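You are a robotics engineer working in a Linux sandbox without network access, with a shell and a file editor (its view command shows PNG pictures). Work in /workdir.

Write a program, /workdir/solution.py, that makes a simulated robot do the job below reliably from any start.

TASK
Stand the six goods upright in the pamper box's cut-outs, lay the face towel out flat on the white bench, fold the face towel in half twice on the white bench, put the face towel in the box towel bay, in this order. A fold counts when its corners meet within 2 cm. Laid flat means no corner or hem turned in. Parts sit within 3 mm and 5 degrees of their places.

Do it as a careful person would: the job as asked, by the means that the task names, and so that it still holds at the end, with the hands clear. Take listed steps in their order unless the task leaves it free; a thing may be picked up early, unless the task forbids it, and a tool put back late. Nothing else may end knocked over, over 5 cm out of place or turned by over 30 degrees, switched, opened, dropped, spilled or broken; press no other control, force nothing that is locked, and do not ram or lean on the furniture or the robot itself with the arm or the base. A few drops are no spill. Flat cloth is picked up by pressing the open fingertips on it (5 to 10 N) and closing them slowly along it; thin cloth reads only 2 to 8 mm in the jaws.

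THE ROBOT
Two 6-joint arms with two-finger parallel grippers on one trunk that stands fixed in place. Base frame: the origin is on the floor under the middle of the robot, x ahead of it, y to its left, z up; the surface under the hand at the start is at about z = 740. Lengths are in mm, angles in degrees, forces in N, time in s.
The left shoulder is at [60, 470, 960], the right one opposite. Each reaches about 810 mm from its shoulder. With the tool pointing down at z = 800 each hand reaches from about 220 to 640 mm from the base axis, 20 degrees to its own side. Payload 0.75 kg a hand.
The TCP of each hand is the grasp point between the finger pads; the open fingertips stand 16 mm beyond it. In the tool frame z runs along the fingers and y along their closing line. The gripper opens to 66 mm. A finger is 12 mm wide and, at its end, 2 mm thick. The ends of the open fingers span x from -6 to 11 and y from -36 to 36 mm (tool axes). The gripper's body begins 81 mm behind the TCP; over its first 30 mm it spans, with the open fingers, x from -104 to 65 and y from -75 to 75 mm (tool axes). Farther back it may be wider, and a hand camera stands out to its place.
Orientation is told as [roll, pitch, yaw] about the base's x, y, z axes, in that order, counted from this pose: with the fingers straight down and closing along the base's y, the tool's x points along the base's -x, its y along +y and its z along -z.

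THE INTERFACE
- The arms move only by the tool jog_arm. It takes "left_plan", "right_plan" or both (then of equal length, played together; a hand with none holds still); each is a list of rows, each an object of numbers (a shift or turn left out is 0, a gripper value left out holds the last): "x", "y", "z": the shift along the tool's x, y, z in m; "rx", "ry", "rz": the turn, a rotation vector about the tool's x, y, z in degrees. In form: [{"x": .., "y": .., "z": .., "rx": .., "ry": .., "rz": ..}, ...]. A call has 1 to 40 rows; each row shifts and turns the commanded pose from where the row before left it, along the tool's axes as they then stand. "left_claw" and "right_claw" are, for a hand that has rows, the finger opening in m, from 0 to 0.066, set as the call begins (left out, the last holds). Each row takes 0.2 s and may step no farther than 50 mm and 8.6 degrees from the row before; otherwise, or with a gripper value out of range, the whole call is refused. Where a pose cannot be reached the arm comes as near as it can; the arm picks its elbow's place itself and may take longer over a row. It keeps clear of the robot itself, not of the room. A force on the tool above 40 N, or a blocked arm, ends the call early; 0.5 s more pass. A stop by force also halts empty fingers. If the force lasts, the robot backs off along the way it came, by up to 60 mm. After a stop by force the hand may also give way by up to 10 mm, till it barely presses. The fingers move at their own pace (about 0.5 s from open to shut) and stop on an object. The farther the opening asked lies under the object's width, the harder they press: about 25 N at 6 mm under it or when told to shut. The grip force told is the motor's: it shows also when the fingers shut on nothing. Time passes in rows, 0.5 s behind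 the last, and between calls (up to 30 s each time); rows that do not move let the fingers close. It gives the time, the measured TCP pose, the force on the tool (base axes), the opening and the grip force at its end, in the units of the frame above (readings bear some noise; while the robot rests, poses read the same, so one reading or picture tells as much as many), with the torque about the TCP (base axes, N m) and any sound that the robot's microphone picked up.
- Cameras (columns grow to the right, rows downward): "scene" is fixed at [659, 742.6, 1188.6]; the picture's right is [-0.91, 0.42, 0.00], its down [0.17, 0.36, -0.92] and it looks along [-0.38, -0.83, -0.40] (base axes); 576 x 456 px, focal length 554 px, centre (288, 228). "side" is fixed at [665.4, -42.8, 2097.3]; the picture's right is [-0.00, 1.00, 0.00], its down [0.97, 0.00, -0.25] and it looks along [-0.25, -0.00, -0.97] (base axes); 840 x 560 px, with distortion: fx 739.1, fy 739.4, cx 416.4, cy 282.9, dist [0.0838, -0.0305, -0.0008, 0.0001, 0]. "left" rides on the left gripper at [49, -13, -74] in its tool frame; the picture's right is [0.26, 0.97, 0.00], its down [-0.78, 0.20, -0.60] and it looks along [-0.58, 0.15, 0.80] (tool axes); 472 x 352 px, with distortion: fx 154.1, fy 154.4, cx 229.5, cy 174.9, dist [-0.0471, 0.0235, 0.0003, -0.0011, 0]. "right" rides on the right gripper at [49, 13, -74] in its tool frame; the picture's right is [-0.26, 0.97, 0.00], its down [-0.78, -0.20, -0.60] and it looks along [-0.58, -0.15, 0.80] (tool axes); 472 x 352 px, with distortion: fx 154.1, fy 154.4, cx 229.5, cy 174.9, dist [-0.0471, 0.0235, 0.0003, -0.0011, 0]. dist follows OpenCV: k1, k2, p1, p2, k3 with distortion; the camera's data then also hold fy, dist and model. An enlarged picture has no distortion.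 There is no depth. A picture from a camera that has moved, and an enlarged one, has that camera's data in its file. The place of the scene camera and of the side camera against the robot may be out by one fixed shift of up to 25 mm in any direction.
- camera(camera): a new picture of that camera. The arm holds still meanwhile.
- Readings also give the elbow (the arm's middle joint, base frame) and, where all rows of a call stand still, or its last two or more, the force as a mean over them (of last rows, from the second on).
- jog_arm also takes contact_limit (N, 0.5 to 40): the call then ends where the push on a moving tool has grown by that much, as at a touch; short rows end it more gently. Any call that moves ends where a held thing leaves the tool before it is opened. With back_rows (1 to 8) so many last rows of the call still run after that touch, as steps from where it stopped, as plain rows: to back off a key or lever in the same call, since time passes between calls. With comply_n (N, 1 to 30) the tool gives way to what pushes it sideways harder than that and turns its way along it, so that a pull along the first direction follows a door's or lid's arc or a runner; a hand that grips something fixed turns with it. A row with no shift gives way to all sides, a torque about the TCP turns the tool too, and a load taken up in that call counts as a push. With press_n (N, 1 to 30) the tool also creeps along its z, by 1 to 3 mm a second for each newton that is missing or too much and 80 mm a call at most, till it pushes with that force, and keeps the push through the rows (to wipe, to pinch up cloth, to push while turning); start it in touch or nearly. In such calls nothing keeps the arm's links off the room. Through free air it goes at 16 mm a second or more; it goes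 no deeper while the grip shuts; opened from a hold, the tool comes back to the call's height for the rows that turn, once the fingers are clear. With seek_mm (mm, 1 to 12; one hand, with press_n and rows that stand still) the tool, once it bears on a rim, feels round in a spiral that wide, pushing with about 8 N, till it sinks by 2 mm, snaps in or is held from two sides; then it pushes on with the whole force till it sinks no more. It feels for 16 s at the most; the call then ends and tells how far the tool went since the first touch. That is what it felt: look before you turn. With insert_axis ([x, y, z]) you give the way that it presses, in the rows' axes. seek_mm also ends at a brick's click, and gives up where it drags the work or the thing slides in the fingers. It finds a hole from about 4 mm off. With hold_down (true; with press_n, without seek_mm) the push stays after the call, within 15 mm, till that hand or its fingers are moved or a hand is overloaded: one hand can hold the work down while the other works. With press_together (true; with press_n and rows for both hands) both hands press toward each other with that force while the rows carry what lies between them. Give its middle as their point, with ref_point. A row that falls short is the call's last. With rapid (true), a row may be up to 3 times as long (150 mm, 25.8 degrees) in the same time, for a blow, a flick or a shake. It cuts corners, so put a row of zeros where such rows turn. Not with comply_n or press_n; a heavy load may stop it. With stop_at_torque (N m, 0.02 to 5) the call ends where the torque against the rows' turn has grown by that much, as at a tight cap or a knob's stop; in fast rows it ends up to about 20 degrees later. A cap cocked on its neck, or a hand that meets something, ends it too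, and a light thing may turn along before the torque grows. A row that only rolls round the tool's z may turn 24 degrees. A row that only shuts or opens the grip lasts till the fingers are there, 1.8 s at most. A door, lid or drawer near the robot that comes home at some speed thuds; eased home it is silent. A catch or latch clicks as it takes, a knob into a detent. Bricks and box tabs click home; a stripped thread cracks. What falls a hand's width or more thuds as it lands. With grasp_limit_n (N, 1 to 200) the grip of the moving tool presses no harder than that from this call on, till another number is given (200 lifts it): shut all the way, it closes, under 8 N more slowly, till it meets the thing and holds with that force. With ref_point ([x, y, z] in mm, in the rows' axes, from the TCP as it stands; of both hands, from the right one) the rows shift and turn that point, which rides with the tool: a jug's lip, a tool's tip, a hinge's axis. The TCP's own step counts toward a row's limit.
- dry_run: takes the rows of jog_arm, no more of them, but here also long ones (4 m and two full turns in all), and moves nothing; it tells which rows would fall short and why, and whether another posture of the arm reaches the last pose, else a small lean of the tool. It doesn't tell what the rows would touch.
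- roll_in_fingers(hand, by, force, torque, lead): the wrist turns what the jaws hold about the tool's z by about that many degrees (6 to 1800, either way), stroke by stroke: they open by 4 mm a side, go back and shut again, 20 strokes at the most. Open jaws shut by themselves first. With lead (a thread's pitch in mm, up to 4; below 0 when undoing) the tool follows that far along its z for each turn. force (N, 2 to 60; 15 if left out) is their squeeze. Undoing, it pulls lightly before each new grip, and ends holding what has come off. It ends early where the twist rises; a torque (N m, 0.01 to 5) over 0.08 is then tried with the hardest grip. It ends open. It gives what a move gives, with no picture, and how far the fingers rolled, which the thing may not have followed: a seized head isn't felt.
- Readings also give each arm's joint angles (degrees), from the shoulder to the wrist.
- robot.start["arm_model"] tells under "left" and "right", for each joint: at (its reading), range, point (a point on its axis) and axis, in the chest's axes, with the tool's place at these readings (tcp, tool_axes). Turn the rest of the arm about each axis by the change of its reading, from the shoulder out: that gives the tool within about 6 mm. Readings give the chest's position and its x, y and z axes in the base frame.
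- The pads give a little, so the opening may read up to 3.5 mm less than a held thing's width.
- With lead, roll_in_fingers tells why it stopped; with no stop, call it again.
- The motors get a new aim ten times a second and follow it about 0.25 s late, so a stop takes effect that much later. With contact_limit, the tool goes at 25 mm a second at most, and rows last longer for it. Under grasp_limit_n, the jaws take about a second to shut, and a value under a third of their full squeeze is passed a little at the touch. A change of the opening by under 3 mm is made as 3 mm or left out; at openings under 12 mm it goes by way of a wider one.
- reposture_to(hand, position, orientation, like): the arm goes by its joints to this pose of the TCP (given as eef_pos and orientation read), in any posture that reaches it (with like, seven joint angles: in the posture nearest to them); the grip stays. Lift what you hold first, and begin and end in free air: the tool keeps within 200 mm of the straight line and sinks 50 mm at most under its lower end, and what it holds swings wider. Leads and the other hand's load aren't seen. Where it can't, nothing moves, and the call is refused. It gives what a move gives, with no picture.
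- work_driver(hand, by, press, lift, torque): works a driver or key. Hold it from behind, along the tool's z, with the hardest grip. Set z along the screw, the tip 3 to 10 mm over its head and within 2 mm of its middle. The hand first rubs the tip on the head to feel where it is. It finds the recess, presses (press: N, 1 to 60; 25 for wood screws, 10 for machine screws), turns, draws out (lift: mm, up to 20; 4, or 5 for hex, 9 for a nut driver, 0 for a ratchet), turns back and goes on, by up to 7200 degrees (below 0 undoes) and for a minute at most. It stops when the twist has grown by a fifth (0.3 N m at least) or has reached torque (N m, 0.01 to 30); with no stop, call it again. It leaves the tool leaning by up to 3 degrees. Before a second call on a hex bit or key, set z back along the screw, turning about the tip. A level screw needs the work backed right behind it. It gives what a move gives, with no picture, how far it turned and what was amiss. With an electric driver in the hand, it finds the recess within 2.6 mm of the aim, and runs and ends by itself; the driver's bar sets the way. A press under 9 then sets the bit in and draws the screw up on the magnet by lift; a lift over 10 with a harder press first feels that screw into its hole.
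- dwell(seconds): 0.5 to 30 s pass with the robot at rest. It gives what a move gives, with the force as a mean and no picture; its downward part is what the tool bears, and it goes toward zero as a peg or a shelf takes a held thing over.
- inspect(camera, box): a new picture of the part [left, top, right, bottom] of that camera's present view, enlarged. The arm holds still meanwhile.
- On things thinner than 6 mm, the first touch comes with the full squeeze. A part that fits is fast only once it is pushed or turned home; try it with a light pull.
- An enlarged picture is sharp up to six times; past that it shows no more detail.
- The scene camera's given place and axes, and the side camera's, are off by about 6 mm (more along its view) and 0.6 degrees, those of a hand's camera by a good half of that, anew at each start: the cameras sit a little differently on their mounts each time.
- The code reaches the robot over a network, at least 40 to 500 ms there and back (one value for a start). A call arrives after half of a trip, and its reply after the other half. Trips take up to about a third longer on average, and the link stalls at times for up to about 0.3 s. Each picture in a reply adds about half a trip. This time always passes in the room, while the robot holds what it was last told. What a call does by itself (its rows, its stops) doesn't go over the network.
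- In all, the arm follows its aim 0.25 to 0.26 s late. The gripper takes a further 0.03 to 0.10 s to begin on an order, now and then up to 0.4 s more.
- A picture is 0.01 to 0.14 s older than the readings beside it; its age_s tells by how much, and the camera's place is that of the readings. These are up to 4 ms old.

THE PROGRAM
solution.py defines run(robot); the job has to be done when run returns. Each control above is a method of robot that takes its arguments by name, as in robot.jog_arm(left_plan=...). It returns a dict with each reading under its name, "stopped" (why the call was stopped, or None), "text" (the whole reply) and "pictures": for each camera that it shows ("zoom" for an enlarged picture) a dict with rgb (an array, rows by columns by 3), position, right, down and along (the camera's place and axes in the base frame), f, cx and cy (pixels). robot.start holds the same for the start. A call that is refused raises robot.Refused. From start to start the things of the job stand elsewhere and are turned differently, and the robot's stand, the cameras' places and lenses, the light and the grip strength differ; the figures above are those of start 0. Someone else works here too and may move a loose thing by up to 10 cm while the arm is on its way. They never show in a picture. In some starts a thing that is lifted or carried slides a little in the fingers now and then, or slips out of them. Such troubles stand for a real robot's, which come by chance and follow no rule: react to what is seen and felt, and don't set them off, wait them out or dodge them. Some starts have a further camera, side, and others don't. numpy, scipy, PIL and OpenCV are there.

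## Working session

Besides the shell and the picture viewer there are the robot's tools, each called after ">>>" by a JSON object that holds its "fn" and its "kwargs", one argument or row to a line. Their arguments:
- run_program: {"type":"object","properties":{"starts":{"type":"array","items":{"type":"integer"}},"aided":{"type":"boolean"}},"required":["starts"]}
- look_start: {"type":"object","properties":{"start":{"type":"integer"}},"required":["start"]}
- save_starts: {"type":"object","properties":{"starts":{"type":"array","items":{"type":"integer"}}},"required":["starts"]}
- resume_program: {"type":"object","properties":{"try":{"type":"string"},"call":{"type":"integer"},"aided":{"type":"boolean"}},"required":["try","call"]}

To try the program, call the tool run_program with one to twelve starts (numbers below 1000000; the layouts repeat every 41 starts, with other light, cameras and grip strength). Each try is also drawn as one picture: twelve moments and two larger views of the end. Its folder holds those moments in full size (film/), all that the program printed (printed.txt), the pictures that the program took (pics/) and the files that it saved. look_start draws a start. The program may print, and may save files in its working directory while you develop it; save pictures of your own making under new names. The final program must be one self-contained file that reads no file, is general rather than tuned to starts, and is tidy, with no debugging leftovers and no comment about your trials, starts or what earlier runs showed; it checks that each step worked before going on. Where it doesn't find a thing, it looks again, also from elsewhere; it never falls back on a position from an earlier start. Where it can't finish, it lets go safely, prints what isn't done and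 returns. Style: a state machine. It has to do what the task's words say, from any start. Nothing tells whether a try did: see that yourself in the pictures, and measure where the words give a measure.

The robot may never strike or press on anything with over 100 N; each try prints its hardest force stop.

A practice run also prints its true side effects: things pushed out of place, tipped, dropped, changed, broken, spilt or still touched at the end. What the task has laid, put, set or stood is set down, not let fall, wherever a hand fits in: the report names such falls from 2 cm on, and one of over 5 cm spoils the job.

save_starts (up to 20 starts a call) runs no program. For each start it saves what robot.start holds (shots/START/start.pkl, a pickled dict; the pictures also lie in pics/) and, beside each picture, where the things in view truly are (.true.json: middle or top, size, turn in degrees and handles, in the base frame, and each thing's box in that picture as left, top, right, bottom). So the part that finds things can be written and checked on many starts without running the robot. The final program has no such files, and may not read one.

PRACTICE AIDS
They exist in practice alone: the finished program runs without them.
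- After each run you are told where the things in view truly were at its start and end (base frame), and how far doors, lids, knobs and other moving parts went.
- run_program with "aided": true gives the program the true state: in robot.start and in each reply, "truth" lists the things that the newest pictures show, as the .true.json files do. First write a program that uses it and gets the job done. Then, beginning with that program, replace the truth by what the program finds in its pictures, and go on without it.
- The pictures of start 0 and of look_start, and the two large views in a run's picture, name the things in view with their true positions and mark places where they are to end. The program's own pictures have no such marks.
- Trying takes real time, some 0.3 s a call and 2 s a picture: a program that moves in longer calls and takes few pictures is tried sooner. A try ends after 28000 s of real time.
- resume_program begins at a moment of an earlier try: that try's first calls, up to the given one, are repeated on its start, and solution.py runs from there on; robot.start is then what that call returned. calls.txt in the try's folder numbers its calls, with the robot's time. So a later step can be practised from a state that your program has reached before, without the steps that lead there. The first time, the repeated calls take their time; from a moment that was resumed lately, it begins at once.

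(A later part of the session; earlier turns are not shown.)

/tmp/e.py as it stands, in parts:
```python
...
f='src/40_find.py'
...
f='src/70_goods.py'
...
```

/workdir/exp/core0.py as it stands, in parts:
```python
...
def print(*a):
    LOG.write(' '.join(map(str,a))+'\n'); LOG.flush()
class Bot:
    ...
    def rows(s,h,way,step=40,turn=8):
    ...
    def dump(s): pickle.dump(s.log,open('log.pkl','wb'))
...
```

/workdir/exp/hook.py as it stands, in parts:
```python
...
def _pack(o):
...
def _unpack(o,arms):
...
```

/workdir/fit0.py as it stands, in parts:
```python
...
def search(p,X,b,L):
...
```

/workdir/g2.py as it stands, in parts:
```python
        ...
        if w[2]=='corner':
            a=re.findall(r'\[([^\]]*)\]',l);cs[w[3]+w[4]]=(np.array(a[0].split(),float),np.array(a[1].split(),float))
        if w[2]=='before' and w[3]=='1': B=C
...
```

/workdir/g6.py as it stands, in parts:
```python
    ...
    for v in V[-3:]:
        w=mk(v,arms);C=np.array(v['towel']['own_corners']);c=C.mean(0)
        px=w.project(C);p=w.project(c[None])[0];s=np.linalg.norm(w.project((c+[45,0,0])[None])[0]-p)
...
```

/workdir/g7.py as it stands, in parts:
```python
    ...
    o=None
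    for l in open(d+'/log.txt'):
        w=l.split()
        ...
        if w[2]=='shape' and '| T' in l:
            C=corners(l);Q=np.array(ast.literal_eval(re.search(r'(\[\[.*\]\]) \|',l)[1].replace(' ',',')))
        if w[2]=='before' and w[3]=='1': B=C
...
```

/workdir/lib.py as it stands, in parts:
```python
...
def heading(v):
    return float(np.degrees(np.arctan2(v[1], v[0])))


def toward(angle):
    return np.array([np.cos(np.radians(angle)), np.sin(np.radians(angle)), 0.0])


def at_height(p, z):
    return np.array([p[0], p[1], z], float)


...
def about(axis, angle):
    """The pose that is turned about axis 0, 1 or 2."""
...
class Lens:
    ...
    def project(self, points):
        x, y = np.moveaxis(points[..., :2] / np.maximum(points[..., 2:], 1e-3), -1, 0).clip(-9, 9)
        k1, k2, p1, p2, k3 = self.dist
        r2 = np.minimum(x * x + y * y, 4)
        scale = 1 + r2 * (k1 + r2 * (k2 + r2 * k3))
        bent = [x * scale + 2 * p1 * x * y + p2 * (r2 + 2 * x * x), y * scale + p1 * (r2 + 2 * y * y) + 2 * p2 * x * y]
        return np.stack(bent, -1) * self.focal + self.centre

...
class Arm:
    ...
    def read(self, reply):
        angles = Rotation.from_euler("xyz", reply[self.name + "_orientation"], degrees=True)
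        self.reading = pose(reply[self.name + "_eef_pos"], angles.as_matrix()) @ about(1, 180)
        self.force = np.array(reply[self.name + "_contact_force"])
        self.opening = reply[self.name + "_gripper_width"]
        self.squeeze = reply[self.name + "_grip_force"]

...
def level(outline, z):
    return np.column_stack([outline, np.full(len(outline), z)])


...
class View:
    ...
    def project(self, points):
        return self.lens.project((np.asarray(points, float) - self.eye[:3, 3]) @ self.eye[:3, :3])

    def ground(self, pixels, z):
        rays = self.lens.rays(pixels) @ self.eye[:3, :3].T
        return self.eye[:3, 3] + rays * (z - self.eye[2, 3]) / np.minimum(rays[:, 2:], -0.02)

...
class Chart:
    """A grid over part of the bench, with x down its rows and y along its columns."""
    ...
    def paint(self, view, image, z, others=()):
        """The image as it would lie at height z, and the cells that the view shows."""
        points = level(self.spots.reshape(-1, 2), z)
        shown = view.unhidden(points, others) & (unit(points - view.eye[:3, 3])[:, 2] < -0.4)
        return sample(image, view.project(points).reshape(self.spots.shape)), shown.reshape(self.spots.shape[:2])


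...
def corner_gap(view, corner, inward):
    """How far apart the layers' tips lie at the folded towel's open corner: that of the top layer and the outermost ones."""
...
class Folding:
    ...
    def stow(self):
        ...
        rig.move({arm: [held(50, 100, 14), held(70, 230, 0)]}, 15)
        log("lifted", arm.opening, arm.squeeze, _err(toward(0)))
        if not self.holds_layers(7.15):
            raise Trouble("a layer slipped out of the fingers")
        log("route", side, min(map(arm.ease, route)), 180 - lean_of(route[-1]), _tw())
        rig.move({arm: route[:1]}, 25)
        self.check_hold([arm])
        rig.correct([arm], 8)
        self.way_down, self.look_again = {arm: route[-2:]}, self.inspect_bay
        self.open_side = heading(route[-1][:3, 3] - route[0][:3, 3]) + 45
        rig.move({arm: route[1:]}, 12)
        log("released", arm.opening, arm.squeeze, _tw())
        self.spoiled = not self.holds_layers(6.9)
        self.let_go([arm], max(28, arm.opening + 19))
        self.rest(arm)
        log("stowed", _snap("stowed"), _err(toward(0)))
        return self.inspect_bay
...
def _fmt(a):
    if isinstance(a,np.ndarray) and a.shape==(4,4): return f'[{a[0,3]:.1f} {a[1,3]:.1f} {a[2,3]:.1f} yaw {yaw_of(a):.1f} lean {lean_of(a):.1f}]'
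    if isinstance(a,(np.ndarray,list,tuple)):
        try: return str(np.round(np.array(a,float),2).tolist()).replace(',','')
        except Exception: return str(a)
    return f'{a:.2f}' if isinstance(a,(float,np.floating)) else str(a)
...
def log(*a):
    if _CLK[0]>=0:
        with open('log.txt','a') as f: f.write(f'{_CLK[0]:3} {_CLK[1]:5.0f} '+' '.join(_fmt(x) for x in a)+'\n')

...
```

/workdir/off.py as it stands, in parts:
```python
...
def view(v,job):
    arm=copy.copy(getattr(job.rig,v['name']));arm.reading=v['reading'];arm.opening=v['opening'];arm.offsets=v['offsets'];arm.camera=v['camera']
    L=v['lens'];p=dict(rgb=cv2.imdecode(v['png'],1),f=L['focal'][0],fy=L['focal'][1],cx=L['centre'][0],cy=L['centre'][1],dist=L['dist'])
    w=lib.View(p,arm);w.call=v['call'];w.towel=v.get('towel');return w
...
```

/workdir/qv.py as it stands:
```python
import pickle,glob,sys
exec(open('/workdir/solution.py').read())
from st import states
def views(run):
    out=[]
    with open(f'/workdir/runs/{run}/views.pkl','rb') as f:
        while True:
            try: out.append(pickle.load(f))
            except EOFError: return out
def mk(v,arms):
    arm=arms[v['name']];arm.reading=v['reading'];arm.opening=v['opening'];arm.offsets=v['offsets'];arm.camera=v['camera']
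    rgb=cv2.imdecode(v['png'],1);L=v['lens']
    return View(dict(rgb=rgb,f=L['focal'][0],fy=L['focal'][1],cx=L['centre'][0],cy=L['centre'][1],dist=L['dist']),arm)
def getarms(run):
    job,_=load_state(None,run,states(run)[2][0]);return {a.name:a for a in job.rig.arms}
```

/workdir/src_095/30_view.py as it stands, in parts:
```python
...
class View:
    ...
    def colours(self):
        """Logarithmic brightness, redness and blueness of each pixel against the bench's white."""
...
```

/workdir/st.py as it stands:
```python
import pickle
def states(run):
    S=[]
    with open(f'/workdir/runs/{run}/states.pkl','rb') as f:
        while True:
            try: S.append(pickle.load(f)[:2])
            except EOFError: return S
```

View /workdir/dbg/bayc.png

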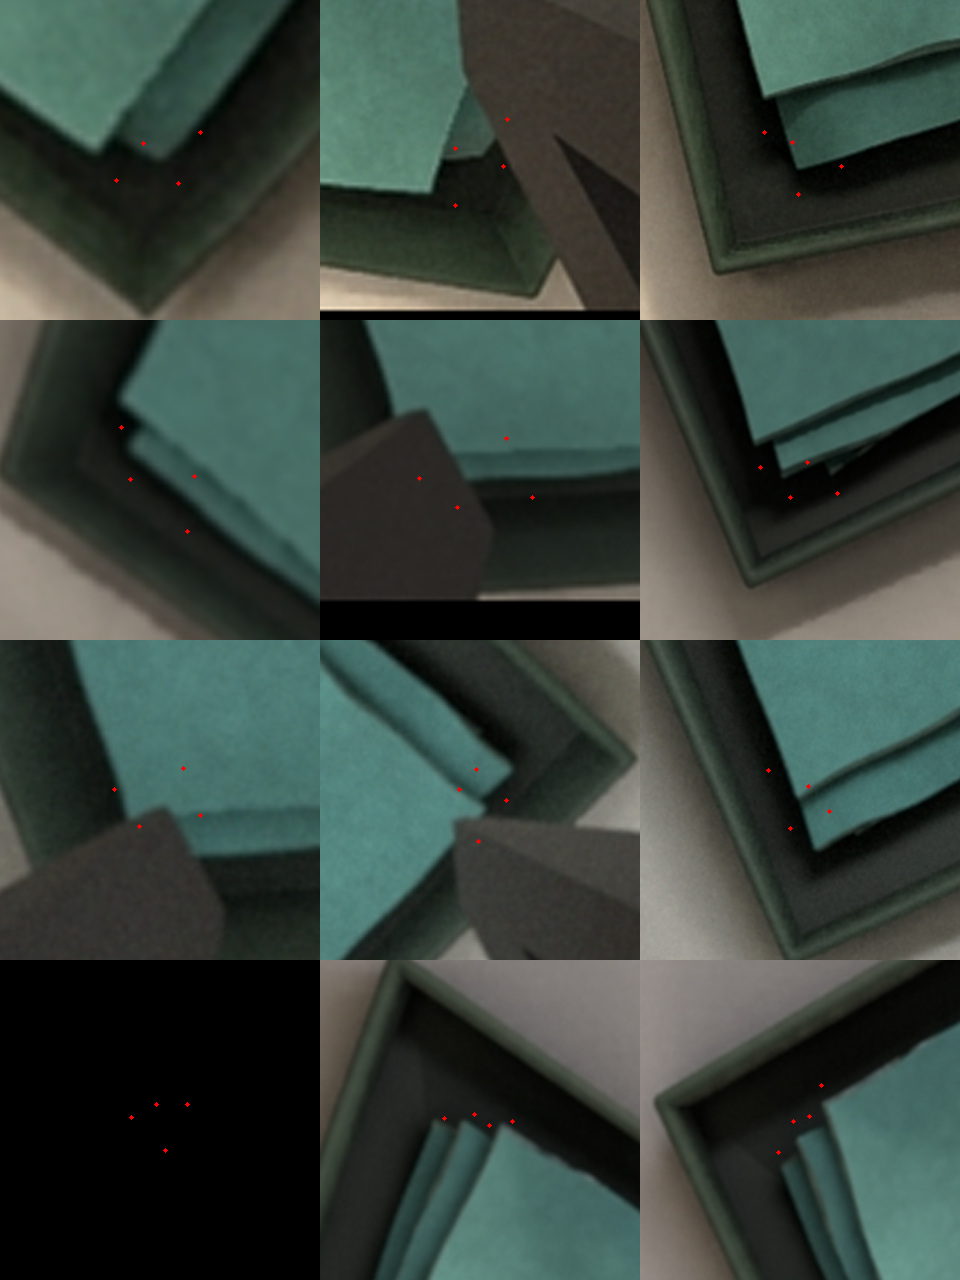

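```bash
cd /workdir && grep -n "def teal" -A10 src/30_view.py; grep -n "def colours" -A12 src/30_view.py; cat > g8.py <<'EOF'
exec(open('qv.py').read())
import re,ast
D=[]
for d in sorted(glob.glob('runs/09[57]*')):
    run=d[5:];L=open(d+'/log.txt').read().splitlines();st='';todo=[]
    for l in L:
        w=l.split()
        if w[2]=='==': st=w[3]
        if w[2]=='shape': Q=np.array(ast.literal_eval(re.search(r'(\[\[.*\]\]) \|',l)[1].replace(' ',',')))
        if w[2]=='corner': cor=np.array(re.findall(r'\[([^\]]*)\]',l)[0].split(),float)
        if w[2]=='gap' and 'SPREAD' in l:
            c=np.r_[Q[1],744.] if st=='inspect_bay' else cor
            todo.append((int(w[0]),st,c,heading(Q[3]-Q[1]),float(w[3]),float(w[5])))
    if not todo: continue
    arms=getarms(run);V=views(run)
    for call,st,c,inw,g,t in todo:
        v=[v for v in V if v['call']<=call][-1];D.append((run,call,st,c,inw,g,t,v,_pack(arms['right'].__dict__)))
pickle.dump(D,open('dbg/gapdata.pkl','wb'));print(len(D))
EOF
python3 - < g8.py; cat > g9.py <<'EOF'
exec(open('qv.py').read())
D=pickle.load(open('dbg/gapdata.pkl','rb'));rows=[]
for run,call,st,c,inw,g,t,v,a in D:
    if st!='inspect_bay': continue
    arm=object.__new__(Arm);arm.__dict__.update(_unpack(a,{'right':arm}));w=mk(v,{'right':arm})
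    chart=Chart(c[:2]-40,c[:2]+40,0.5);z=c[2]+22
    b,te=(chart.paint(w,im,z)[0] for im in (w.colours[...,0],w.teal))
    im=np.vstack([np.clip(np.dstack([(b+3)*70]*3),0,255),np.clip(np.dstack([-te*400,te*400,(b>-1.4)*120]),0,255)]).astype(np.uint8).copy()
    cv2.putText(im,f'{g:.0f}/{t:.0f}',(2,12),0,0.45,(255,255,0));rows.append(im);print(run,g,t,round(corner_gap(w,c,inw),1),_fmt((w.eye[:3,3]-c)@about(2,inw)[:3,:3]))
while len(rows)%7: rows.append(rows[0]*0)
cv2.imwrite('dbg/bayc.png',np.vstack([np.hstack(rows[k:k+7]) for k in range(0,len(rows),7)])[:,:,::-1])
EOF
python3 - < g9.py
```

```text
63:    def teal(self):
64-        """Positive where a pixel has the towel's colour."""
65-        _, red, blue = cv2.split(self.colours)
66-        strong = cv2.blur(((red < -0.27) & (abs(blue) < 0.13)).astype(np.float32), (31, 31)) > 0.02
67-        return np.where(strong, np.minimum(-0.14 - red, 0.13 - abs(blue - 0.02)), -0.1).astype(np.float32)
68-
69-    def edges(self, shape, T, others=()):
70-        """The shape's edge points that should show: own points, pixels, normals in the picture, light."""
71-        points, along, light = shape.seen_from(apply(inverse(T), self.eye[:3, 3]))
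72-        world = apply(T, points)
73-        pixels = self.project(world)
50:    def colours(self):
51-        """Logarithmic brightness, redness and blueness of each pixel against the bench's white."""
52-        grid = np.stack(np.meshgrid(*[np.linspace(3, n - 3, 40) for n in self.lens.size]), -1).reshape(-1, 2)
53-        spots = self.ground(grid, BENCH)
54-        on_bench = (abs(spots[:, 0] - 560) < 280) & (abs(spots[:, 1]) < 600)
55-        logs = np.log(self.smooth + 8)
56-        red, green, blue = cv2.split(logs)
57-        colours = cv2.merge([logs.max(2), red - green, blue - green])
58-        found = sample(colours, grid[on_bench] if on_bench.sum() > 50 else grid)
59-        found = found[(found[:, 0] > np.percentile(found[:, 0], 90) - 0.5) & (abs(found[:, 1] - 0.03) < 0.25)]
60-        return colours - (np.median(found, 0) if len(found) else np.float32([5.2, 0, 0]))
61-
62-    @cached_property
66
095_start122 12.4 19.0 12.4 [-14.33 0.65 231.19]
095_start75 15.48 13.2 15.5 [7.44 6.78 225.94]
095_start76 16.46 15.2 16.5 [9.17 -8.72 226.21]
095_start77 15.61 15.6 15.6 [-11.52 -10.66 220.92]
095_start79 10.01 16.6 10.0 [-9.78 -13.39 226.45]
095_start80 12.13 15.0 12.1 [12.66 -9.6 226.88]
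095_start96 8.2 18.0 8.2 [5.33 10.72 232.74]
095_start99 14.38 13.9 14.4 [8.7 9.61 231.1]
097_start102 13.25 12.6 13.3 [8.02 11.19 226.5]
097_start103 14.88 19.1 14.9 [13.34 -10.33 235.02]
097_start104 2.59 23.4 2.6 [12.24 -8.2 228.56]
097_start105 21.5 18.4 21.5 [9.99 -0.55 228.58]
097_start105 15.91 16.3 15.9 [10.63 -1.37 226.05]
097_start106 14.4 12.0 14.4 [9.28 11.06 231.13]
097_start107 1.61 23.3 1.6 [8.62 -8.81 224.5]
097_start108 12.31 12.8 12.3 [9.28 5.81 229.05]
097_start109 12.98 18.7 13.0 [10.97 10.26 228.61]
097_start111 20.08 20.2 20.1 [7.57 9.55 231.54]
097_start111 12.18 12.1 12.2 [7.13 12.18 231.02]
Traceback (most recent call last):
  File "<stdin>", line 11, in <module>
    return _nx.concatenate(arrs, 1, dtype=dtype, casting=casting)
           ~~~~~~~~~~~~~~~^^^^^^^^^^^^^^^^^^^^^^^^^^^^^^^^^^^^^^^
ValueError: all the input array dimensions except for the concatenation axis must match exactly, but along dimension 0, the array at index 0 has size 320 and the array at index 3 has size 322
```

View /workdir/dbg/bayc.png

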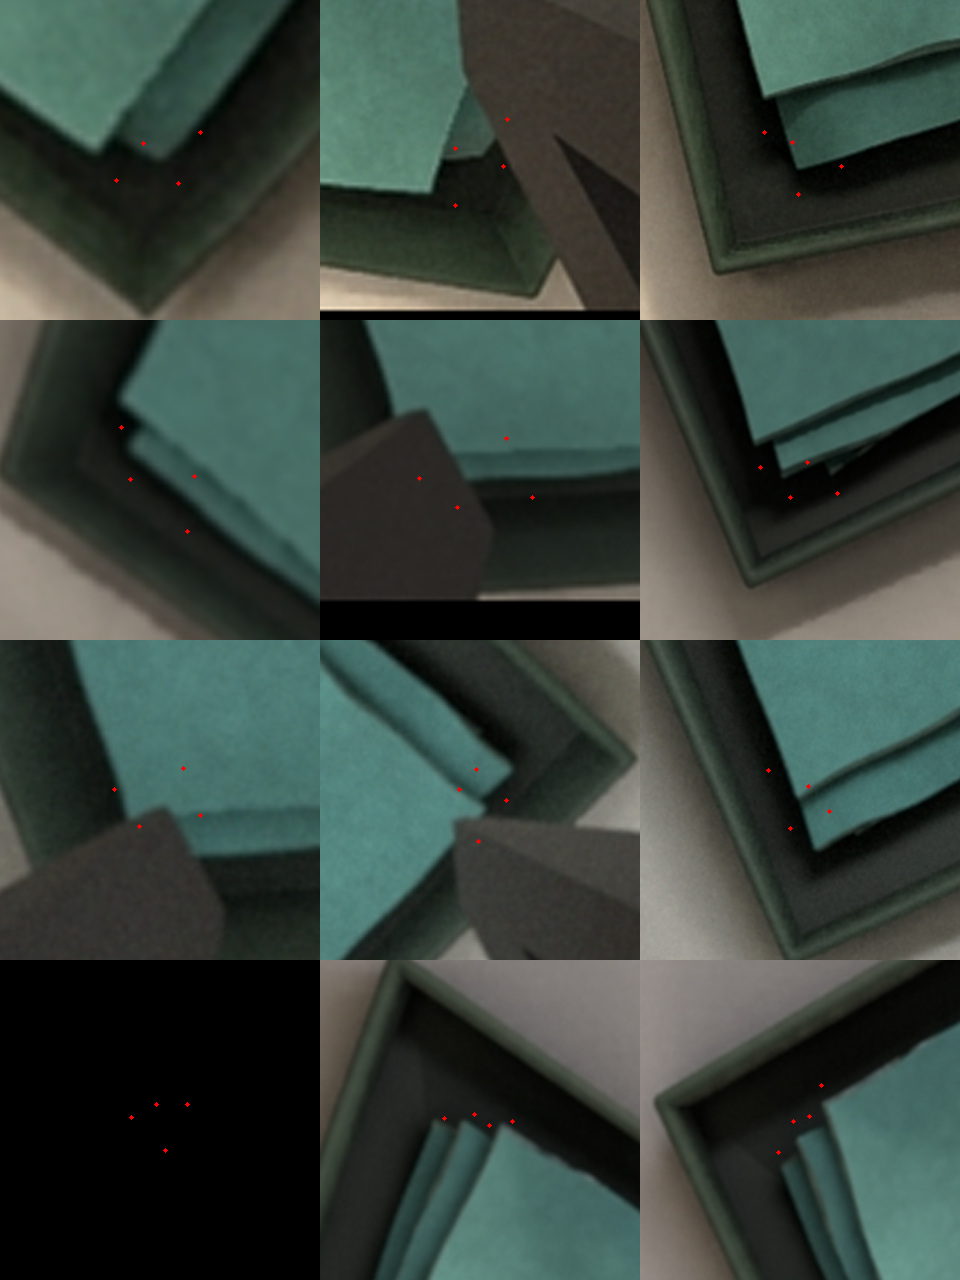

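```bash
cd /workdir && cat > g9.py <<'EOF'
exec(open('qv.py').read())
D=pickle.load(open('dbg/gapdata.pkl','rb'));rows=[]
for run,call,st,c,inw,g,t,v,a in D:
    if st!='inspect_bay': continue
    arm=object.__new__(Arm);arm.__dict__.update(_unpack(a,{'right':arm}));w=mk(v,{'right':arm})
    z=c[2]+18;u=np.linspace(-32,32,160);P=at_height(c,z)+u[:,None,None]*toward(inw)+u[None,:,None]*toward(inw+90)
    px=w.project(P.reshape(-1,3)).reshape(160,160,2).astype(np.float32);f=lambda im:cv2.remap(im,px[...,0],px[...,1],cv2.INTER_LINEAR)
    b,te=f(w.colours[...,0]),f(w.teal)
    im=np.vstack([np.clip(np.dstack([(b+3)*80]*3),0,255),np.clip(np.dstack([-te*600,te*1200,(b>-1.4)*120]),0,255)]).astype(np.uint8).copy()
    C=np.array(v['towel']['own_corners']);C=C[np.argsort(C[:,2])];Q=w.ground(w.project(C),z)
    for k,q in enumerate(Q): cv2.circle(im,(int(80+(q-c)@toward(inw+90)*2.5),int(80+(q-c)@toward(inw)*2.5)),2,[(255,0,0),(255,160,0),(255,255,0),(0,160,255)][k],-1)
    cv2.putText(im,f'{g:.0f}/{t:.0f}',(2,12),0,0.45,(255,255,0));rows.append(im)
while len(rows)%7: rows.append(rows[0]*0)
cv2.imwrite('dbg/bayc2.png',np.vstack([np.hstack(rows[k:k+7]) for k in range(0,len(rows),7)])[:,:,::-1])
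EOF
python3 - < g9.py
```

```text
(no output)
```

View /workdir/dbg/bayc2.png

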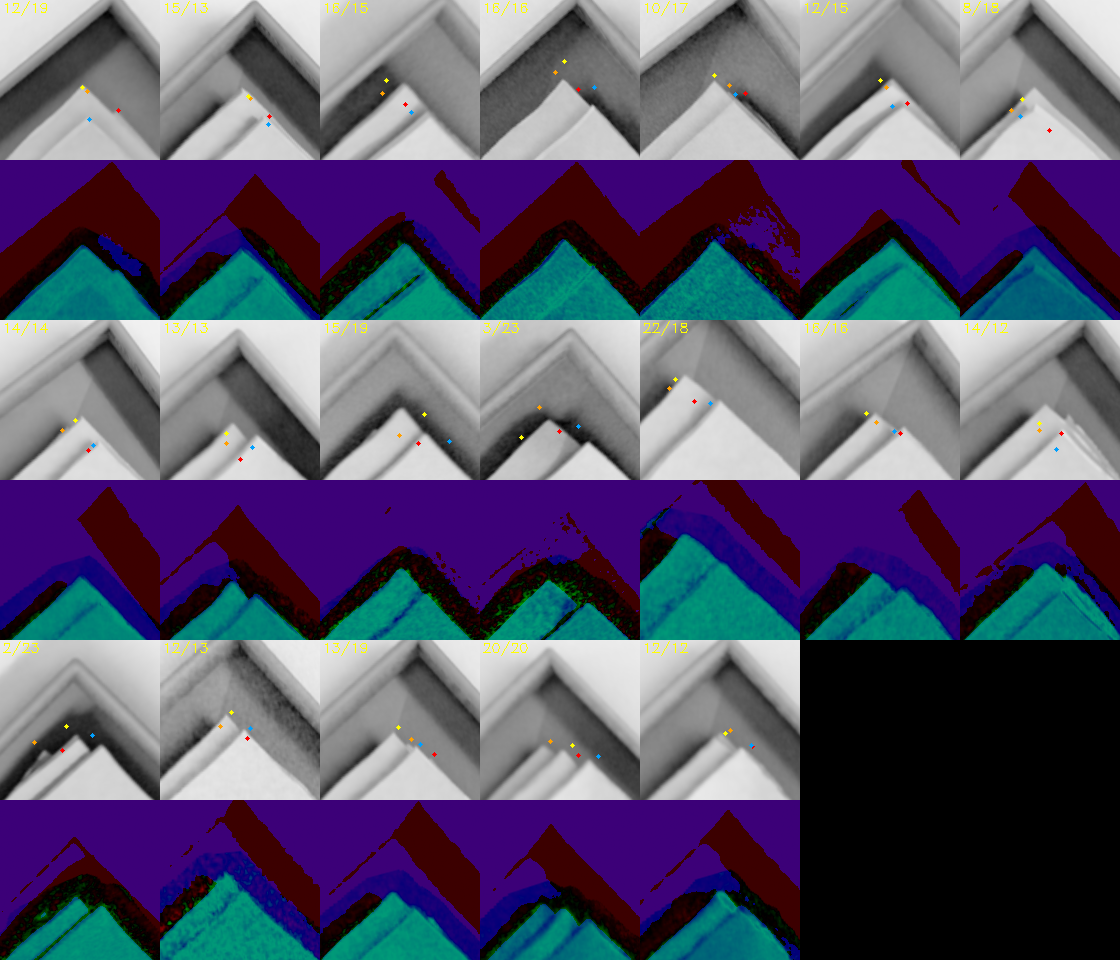

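```bash
cd /workdir && cat > g10.py <<'EOF'
exec(open('qv.py').read())
D=pickle.load(open('dbg/gapdata.pkl','rb'));W=[]
for run,call,st,c,inw,g,t,v,a in D:
    if t>40: continue
    arm=object.__new__(Arm);arm.__dict__.update(_unpack(a,{'right':arm}));w=mk(v,{'right':arm})
    chart, z = Chart(c[:2] - 60, c[:2] + 60, 0.5), c[2] + 22
    W.append((st=='inspect_bay',c,inw,t,w,chart,*[chart.paint(w, image, z)[0] for image in (w.colours[..., 0], w.teal)],run))
def gap(corner,inward,view,chart,bright,teal,close,dark,probes,tl=0.0):
    z=corner[2]+22
    well_inside = np.linalg.norm(chart.spots - (corner + 55 * toward(inward))[:2], axis=2) < 15
    disc = cv2.getStructuringElement(cv2.MORPH_ELLIPSE, (9, 9))
    def opened(cells): return cv2.morphologyEx(np.uint8(cells), cv2.MORPH_OPEN, disc[1:-1, 1:-1])
    def joined(cells):
        labels = cv2.connectedComponents(cells, connectivity=4)[1]
        return labels == np.bincount(labels[well_inside]).argmax()
    m=opened((teal > tl) & (bright > dark))
    cloth = joined(cv2.morphologyEx(m,cv2.MORPH_CLOSE,np.ones((close,close))))
    smooth = joined(opened((m>0) & (np.hypot(*np.gradient(cv2.GaussianBlur(bright, (0, 0), 1.0))) < 0.03)))
    tips = []
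    for cells, aside, height in ((cv2.dilate(np.uint8(smooth), disc) > 0, 0, 25), *[(cloth,*p) for p in probes]):
        spots = level(chart.spots[cells], z)
        tips.append(view.ground(view.project(spots[np.argmin(spots @ toward(inward + aside))]), corner[2] + height)[0, :2])
    return max(np.linalg.norm(a - b) for a, b in combinations(tips, 2))
T=np.array([w[3] for w in W]);bay=np.array([w[0] for w in W])
for close,dark,probes in product((1,9),(-1.4,-1.7),(((-20,8),(20,18)),((-20,8),(20,18),(33,10)),((-30,8),(0,18),(33,10)),((-20,8),(20,18),(37,10)))):
    G=np.array([gap(c,inw,w,ch,b,te,close,dark,probes) for _,c,inw,t,w,ch,b,te,r in W]);e=G-T
    print(close,dark,probes,'bench %.1f %.1f'%(e[~bay].mean(),e[~bay].std()),'bay %.1f %.1f'%(e[bay].mean(),e[bay].std()),'missed',T[(G<19.6)&(T>=20)],'false',T[(G>=19.6)&(T<19)])
EOF
python3 - < g10.py
```

```text
1 -1.4 ((-20, 8), (20, 18)) bench 0.7 1.8 bay -3.6 6.9 missed [20.2 23.4 23.3] false [18.4 16.1 18.4]
1 -1.4 ((-20, 8), (20, 18), (33, 10)) bench 1.6 1.7 bay -3.3 7.1 missed [20.2 23.4 23.3] false [18.4 16.1 18.4 16.3 15. ]
1 -1.4 ((-30, 8), (0, 18), (33, 10)) bench 1.9 2.2 bay -3.3 7.1 missed [20.2 23.4 23.3] false [17.8 15.2 15.8 18.4 16.1 18.4 16.3 15. ]
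1 -1.4 ((-20, 8), (20, 18), (37, 10)) bench 2.5 3.5 bay -3.3 7.1 missed [20.2 23.4 23.3] false [18.4 15.7 16.1 16.1 18.4 16.3 15. ]
1 -1.7 ((-20, 8), (20, 18)) bench 0.7 1.8 bay -2.1 4.3 missed [20.2 23.4 23.3] false [18.4 16.1 18.4]
1 -1.7 ((-20, 8), (20, 18), (33, 10)) bench 1.6 1.7 bay -1.7 4.5 missed [20.2 23.4 23.3] false [18.4 16.1 18.4 16.3 15. ]
1 -1.7 ((-30, 8), (0, 18), (33, 10)) bench 1.9 2.2 bay -1.4 4.2 missed [20.2 23.3] false [17.8 15.2 15.8 18.4 16.1 18.4 16.3 15. ]
1 -1.7 ((-20, 8), (20, 18), (37, 10)) bench 2.5 3.5 bay -1.6 4.5 missed [20.2 23.4 23.3] false [18.4 15.7 16.1 16.1 18.4 16.3 15. ]
9 -1.4 ((-20, 8), (20, 18)) bench 0.7 1.8 bay -2.3 4.2 missed [20.2 23.4 23.3] false [18.4 16.1 18.4]
9 -1.4 ((-20, 8), (20, 18), (33, 10)) bench 1.6 1.7 bay -2.0 4.3 missed [20.2 23.4 23.3] false [18.4 16.1 18.4 16.3 15. ]
9 -1.4 ((-30, 8), (0, 18), (33, 10)) bench 1.9 2.2 bay -1.9 4.2 missed [20.2 23.3] false [17.8 15.2 15.8 18.4 16.1 18.4 16.3 15. ]
9 -1.4 ((-20, 8), (20, 18), (37, 10)) bench 2.5 3.5 bay -1.9 4.2 missed [20.2 23.4 23.3] false [18.4 15.7 16.1 16.1 18.4 16.3 15. ]
9 -1.7 ((-20, 8), (20, 18)) bench 0.7 1.8 bay -2.1 4.3 missed [20.2 23.4 23.3] false [18.4 16.1 18.4]
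9 -1.7 ((-20, 8), (20, 18), (33, 10)) bench 1.6 1.7 bay -1.7 4.5 missed [20.2 23.4 23.3] false [18.4 16.1 18.4 16.3 15. ]
9 -1.7 ((-30, 8), (0, 18), (33, 10)) bench 1.9 2.2 bay -1.4 4.2 missed [20.2 23.3] false [17.8 15.2 15.8 18.4 16.1 18.4 16.3 15. ]
9 -1.7 ((-20, 8), (20, 18), (37, 10)) bench 2.5 3.5 bay -1.6 4.5 missed [20.2 23.4 23.3] false [18.4 15.7 16.1 16.1 18.4 16.3 15. ]
```

```bash
cd /workdir && cat > g11.py <<'EOF'
import pickle,numpy as np,itertools
np.set_printoptions(suppress=True,precision=2,linewidth=200)
R=pickle.load(open('dbg/stowdata.pkl','rb'));rng=np.random.default_rng(0)
B=R[:,7:13].reshape(-1,3,2);D=(R[:,25:31]-R[:,7:13]).reshape(-1,3,2)
def sp(X):
    X=np.concatenate([np.zeros_like(X[:,:1]),X],1);return np.linalg.norm(X[:,:,None]-X[:,None],axis=3).max((1,2))
N=6000;b=B[rng.integers(len(B),size=N)];b=B.mean(0)+(b-B.mean(0))*1.1+rng.normal(0,1,b.shape);nz=rng.normal(0,1.3,N)
ds=[D[f][rng.integers(f.sum(),size=N)] for f in (R[:,0]<0,R[:,0]>0)]
ey=np.array([1,-1])/2**.5;ex=np.array([-1,-1])/2**.5
res=[]
for s2,s3,dx,dy in itertools.product((-6,-3,0,3),(-3,0,3),(-4,-2,0,2,4),(-2,0,2,4,6)):
    x=b.copy();x[:,0]+=s2*ey;x[:,1]+=s3*ey/2;x[:,2]-=s3*ey/2;x[:,1:]+=dx*ex+dy*ey
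    ok=sp(x)+nz<19.6;bad=[(sp(x+d)[ok]>20).mean() for d in ds]
    res.append((ok.mean()-3*sum(bad)/2,s2,s3,dx,dy,ok.mean(),*bad))
res=np.array(sorted(res,reverse=True));print(res[:12]);print(res[(res[:,1:5]==0).all(1)])
EOF
python3 - < g11.py
```

```text
[[ 0.2  -6.    0.    0.    0.    0.69  0.12  0.21]
 [ 0.19 -3.    0.    0.    2.    0.7   0.12  0.22]
 [ 0.19 -6.    0.    0.    2.    0.61  0.1   0.17]
 [ 0.18 -3.    0.    0.    4.    0.62  0.11  0.19]
 [ 0.17 -6.    0.    0.   -2.    0.75  0.13  0.25]
 [ 0.17 -6.    3.    0.    0.    0.74  0.13  0.24]
 [ 0.17 -6.    0.    2.    0.    0.72  0.16  0.2 ]
 [ 0.17 -3.   -3.    0.    2.    0.6   0.09  0.19]
 [ 0.17 -6.    0.    0.    4.    0.52  0.09  0.14]
 [ 0.17 -6.   -3.    0.    0.    0.59  0.1   0.18]
 [ 0.17 -6.    0.    2.    2.    0.65  0.15  0.17]
 [ 0.16 -6.   -3.    0.    2.    0.52  0.09  0.15]]
[[0.01 0.   0.   0.   0.   0.76 0.16 0.34]]
```

```bash
cd /workdir && cat > g12.py <<'EOF'
import pickle,numpy as np,itertools
np.set_printoptions(suppress=True,precision=1,linewidth=200)
R=pickle.load(open('dbg/stowdata.pkl','rb'))
Z=np.zeros((len(R),1,2));B=np.concatenate([Z,R[:,7:13].reshape(-1,3,2)],1);A=np.concatenate([Z,R[:,25:31].reshape(-1,3,2)],1);D=A-B
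sp=lambda X:np.linalg.norm(X[:,:,None]-X[:,None],axis=3).max((1,2))
P=B.copy()
for f in (R[:,0]<0,R[:,0]>0): P[f]+=D[f].mean(0)
M=np.array([[-1,-1],[1,-1]]).T/2**.5
for k in np.argsort(sp(A))[::-1][:22]:
    d=np.linalg.norm(A[k][:,None]-A[k],axis=2);i,j=np.unravel_index(d.argmax(),d.shape)
    print('%6.1f bench %.1f pred %.1f bay %.1f pair %d%d'%(R[k,0],sp(B)[k],sp(P)[k],sp(A)[k],i,j),'bench rel top',((B[k]-B[k,3])@M)[:3].round().tolist(),'bay',((A[k]-A[k,3])@M)[:3].round().tolist())
print(np.corrcoef([sp(B),sp(P),sp(A)]),(sp(A)-sp(P)).mean(),(sp(A)-sp(P)).std())
for s2 in (0,-3,-5):
  for dy in (0,2,4):
   for dx in (0,2):
    S=np.zeros((4,2));S[1,1]=s2;S[2:]=dx,dy;S=S@M.T
    print(s2,dy,dx,'bench',sp(B+S).mean().round(1),(sp(B+S)>19.6).sum(),'bay',[(sp(A+S)[f].mean().round(1).item(),(sp(A+S)[f]>19.9).sum().item()) for f in (R[:,0]<0,R[:,0]>0)])
EOF
python3 - < g12.py
```

```text
  79.6 bench 16.1 pred 23.9 bay 23.4 pair 13 bench rel top [[6.0, -3.0], [9.0, 12.0], [15.0, -3.0]] bay [[3.0, 6.0], [12.0, 20.0], [16.0, 5.0]]
  97.0 bench 12.6 pred 18.0 bay 23.3 pair 13 bench rel top [[7.0, -3.0], [12.0, 3.0], [11.0, -3.0]] bay [[4.0, 12.0], [15.0, 18.0], [10.0, 4.0]]
  97.4 bench 23.0 pred 21.4 bay 21.6 pair 23 bench rel top [[15.0, 1.0], [15.0, 3.0], [23.0, -4.0]] bay [[11.0, 10.0], [17.0, 11.0], [22.0, 2.0]]
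  70.3 bench 16.1 pred 20.3 bay 21.5 pair 13 bench rel top [[10.0, -4.0], [16.0, 2.0], [13.0, -6.0]] bay [[-1.0, 14.0], [13.0, 17.0], [10.0, 4.0]]
  91.5 bench 18.0 pred 19.9 bay 20.5 pair 13 bench rel top [[13.0, -2.0], [16.0, 2.0], [18.0, -3.0]] bay [[9.0, 12.0], [15.0, 14.0], [14.0, 5.0]]
 -86.1 bench 15.3 pred 16.5 bay 20.2 pair 13 bench rel top [[9.0, -0.0], [14.0, 5.0], [11.0, -0.0]] bay [[5.0, 6.0], [17.0, 11.0], [10.0, 5.0]]
  84.7 bench 13.0 pred 17.1 bay 20.1 pair 13 bench rel top [[7.0, -6.0], [13.0, 1.0], [12.0, -5.0]] bay [[-0.0, 9.0], [16.0, 12.0], [12.0, 3.0]]
  98.5 bench 17.1 pred 21.9 bay 20.0 pair 13 bench rel top [[8.0, -5.0], [17.0, 4.0], [17.0, 0.0]] bay [[2.0, 4.0], [17.0, 11.0], [15.0, 3.0]]
 -74.7 bench 17.0 pred 17.0 bay 19.7 pair 02 bench rel top [[1.0, -14.0], [9.0, -10.0], [13.0, -11.0]] bay [[-7.0, -6.0], [8.0, -2.0], [12.0, -4.0]]
  98.5 bench 18.6 pred 20.5 bay 19.1 pair 13 bench rel top [[9.0, -10.0], [18.0, -2.0], [15.0, -9.0]] bay [[2.0, 5.0], [15.0, 12.0], [10.0, 1.0]]
  97.8 bench 15.6 pred 20.7 bay 19.1 pair 13 bench rel top [[11.0, 2.0], [13.0, 6.0], [15.0, -2.0]] bay [[5.0, 9.0], [13.0, 14.0], [14.0, 1.0]]
 -85.8 bench 19.0 pred 22.1 bay 18.7 pair 02 bench rel top [[-2.0, -8.0], [6.0, -3.0], [15.0, 1.0]] bay [[-7.0, -2.0], [4.0, 2.0], [11.0, 2.0]]
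 -66.2 bench 19.2 pred 17.9 bay 18.4 pair 13 bench rel top [[15.0, -4.0], [18.0, 3.0], [19.0, -3.0]] bay [[6.0, 3.0], [17.0, 6.0], [17.0, 2.0]]
  97.4 bench 19.9 pred 15.5 bay 18.0 pair 13 bench rel top [[6.0, -15.0], [15.0, -10.0], [15.0, -14.0]] bay [[7.0, 1.0], [18.0, 2.0], [15.0, -3.0]]
 -75.5 bench 15.2 pred 15.5 bay 18.0 pair 13 bench rel top [[10.0, -3.0], [15.0, 3.0], [14.0, -5.0]] bay [[3.0, 12.0], [13.0, 13.0], [14.0, 4.0]]
 -87.6 bench 16.1 pred 17.5 bay 18.0 pair 01 bench rel top [[-2.0, -11.0], [10.0, -3.0], [10.0, -13.0]] bay [[-12.0, -2.0], [5.0, 3.0], [5.0, -4.0]]
 -89.6 bench 19.2 pred 18.2 bay 18.0 pair 02 bench rel top [[3.0, -9.0], [13.0, -5.0], [17.0, -10.0]] bay [[-9.0, 3.0], [7.0, 5.0], [9.0, 3.0]]
 -91.0 bench 19.2 pred 17.6 bay 17.9 pair 23 bench rel top [[12.0, -9.0], [15.0, -1.0], [19.0, 1.0]] bay [[4.0, 4.0], [12.0, 8.0], [16.0, 8.0]]
 -78.0 bench 16.2 pred 16.3 bay 17.8 pair 02 bench rel top [[3.0, -16.0], [10.0, -9.0], [13.0, -5.0]] bay [[-4.0, -7.0], [8.0, -1.0], [10.0, 3.0]]
  79.0 bench 19.2 pred 21.2 bay 17.5 pair 02 bench rel top [[-3.0, -12.0], [7.0, -7.0], [15.0, -4.0]] bay [[-3.0, -3.0], [8.0, -2.0], [14.0, 2.0]]
 -86.5 bench 17.2 pred 19.1 bay 17.3 pair 02 bench rel top [[4.0, -3.0], [15.0, 8.0], [16.0, -6.0]] bay [[-8.0, 6.0], [7.0, 14.0], [8.0, 1.0]]
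  80.6 bench 17.2 pred 15.2 bay 17.0 pair 02 bench rel top [[8.0, -10.0], [15.0, -9.0], [16.0, -5.0]] bay [[-2.0, -1.0], [14.0, -3.0], [15.0, 3.0]]
[[1.  0.4 0.2]
 [0.4 1.  0.7]
 [0.2 0.7 1. ]] -0.1389905886880548 2.041177168913403
0 0 0 bench 16.9 4 bay [(15.9, 1), (18.7, 7)]
0 0 2 bench 16.9 6 bay [(17.0, 3), (18.5, 4)]
0 2 0 bench 17.1 6 bay [(16.0, 1), (18.2, 3)]
0 2 2 bench 17.1 6 bay [(17.0, 4), (18.1, 4)]
0 4 0 bench 17.6 7 bay [(16.3, 3), (17.9, 3)]
0 4 2 bench 17.5 7 bay [(17.3, 4), (17.8, 4)]
-3 0 0 bench 16.9 4 bay [(15.7, 0), (17.7, 3)]
-3 0 2 bench 16.9 6 bay [(16.9, 3), (17.6, 1)]
-3 2 0 bench 17.4 8 bay [(15.9, 1), (17.4, 1)]
-3 2 2 bench 17.2 6 bay [(17.0, 4), (17.3, 2)]
-3 4 0 bench 18.1 9 bay [(16.3, 4), (17.3, 1)]
-3 4 2 bench 17.8 8 bay [(17.3, 5), (17.2, 4)]
-5 0 0 bench 17.3 6 bay [(15.8, 0), (17.2, 1)]
-5 0 2 bench 17.0 6 bay [(16.9, 3), (17.1, 1)]
-5 2 0 bench 17.9 8 bay [(16.0, 2), (17.0, 1)]
-5 2 2 bench 17.5 7 bay [(17.0, 5), (17.0, 2)]
-5 4 0 bench 18.7 16 bay [(16.5, 4), (17.0, 1)]
-5 4 2 bench 18.2 14 bay [(17.4, 5), (17.2, 4)]
```

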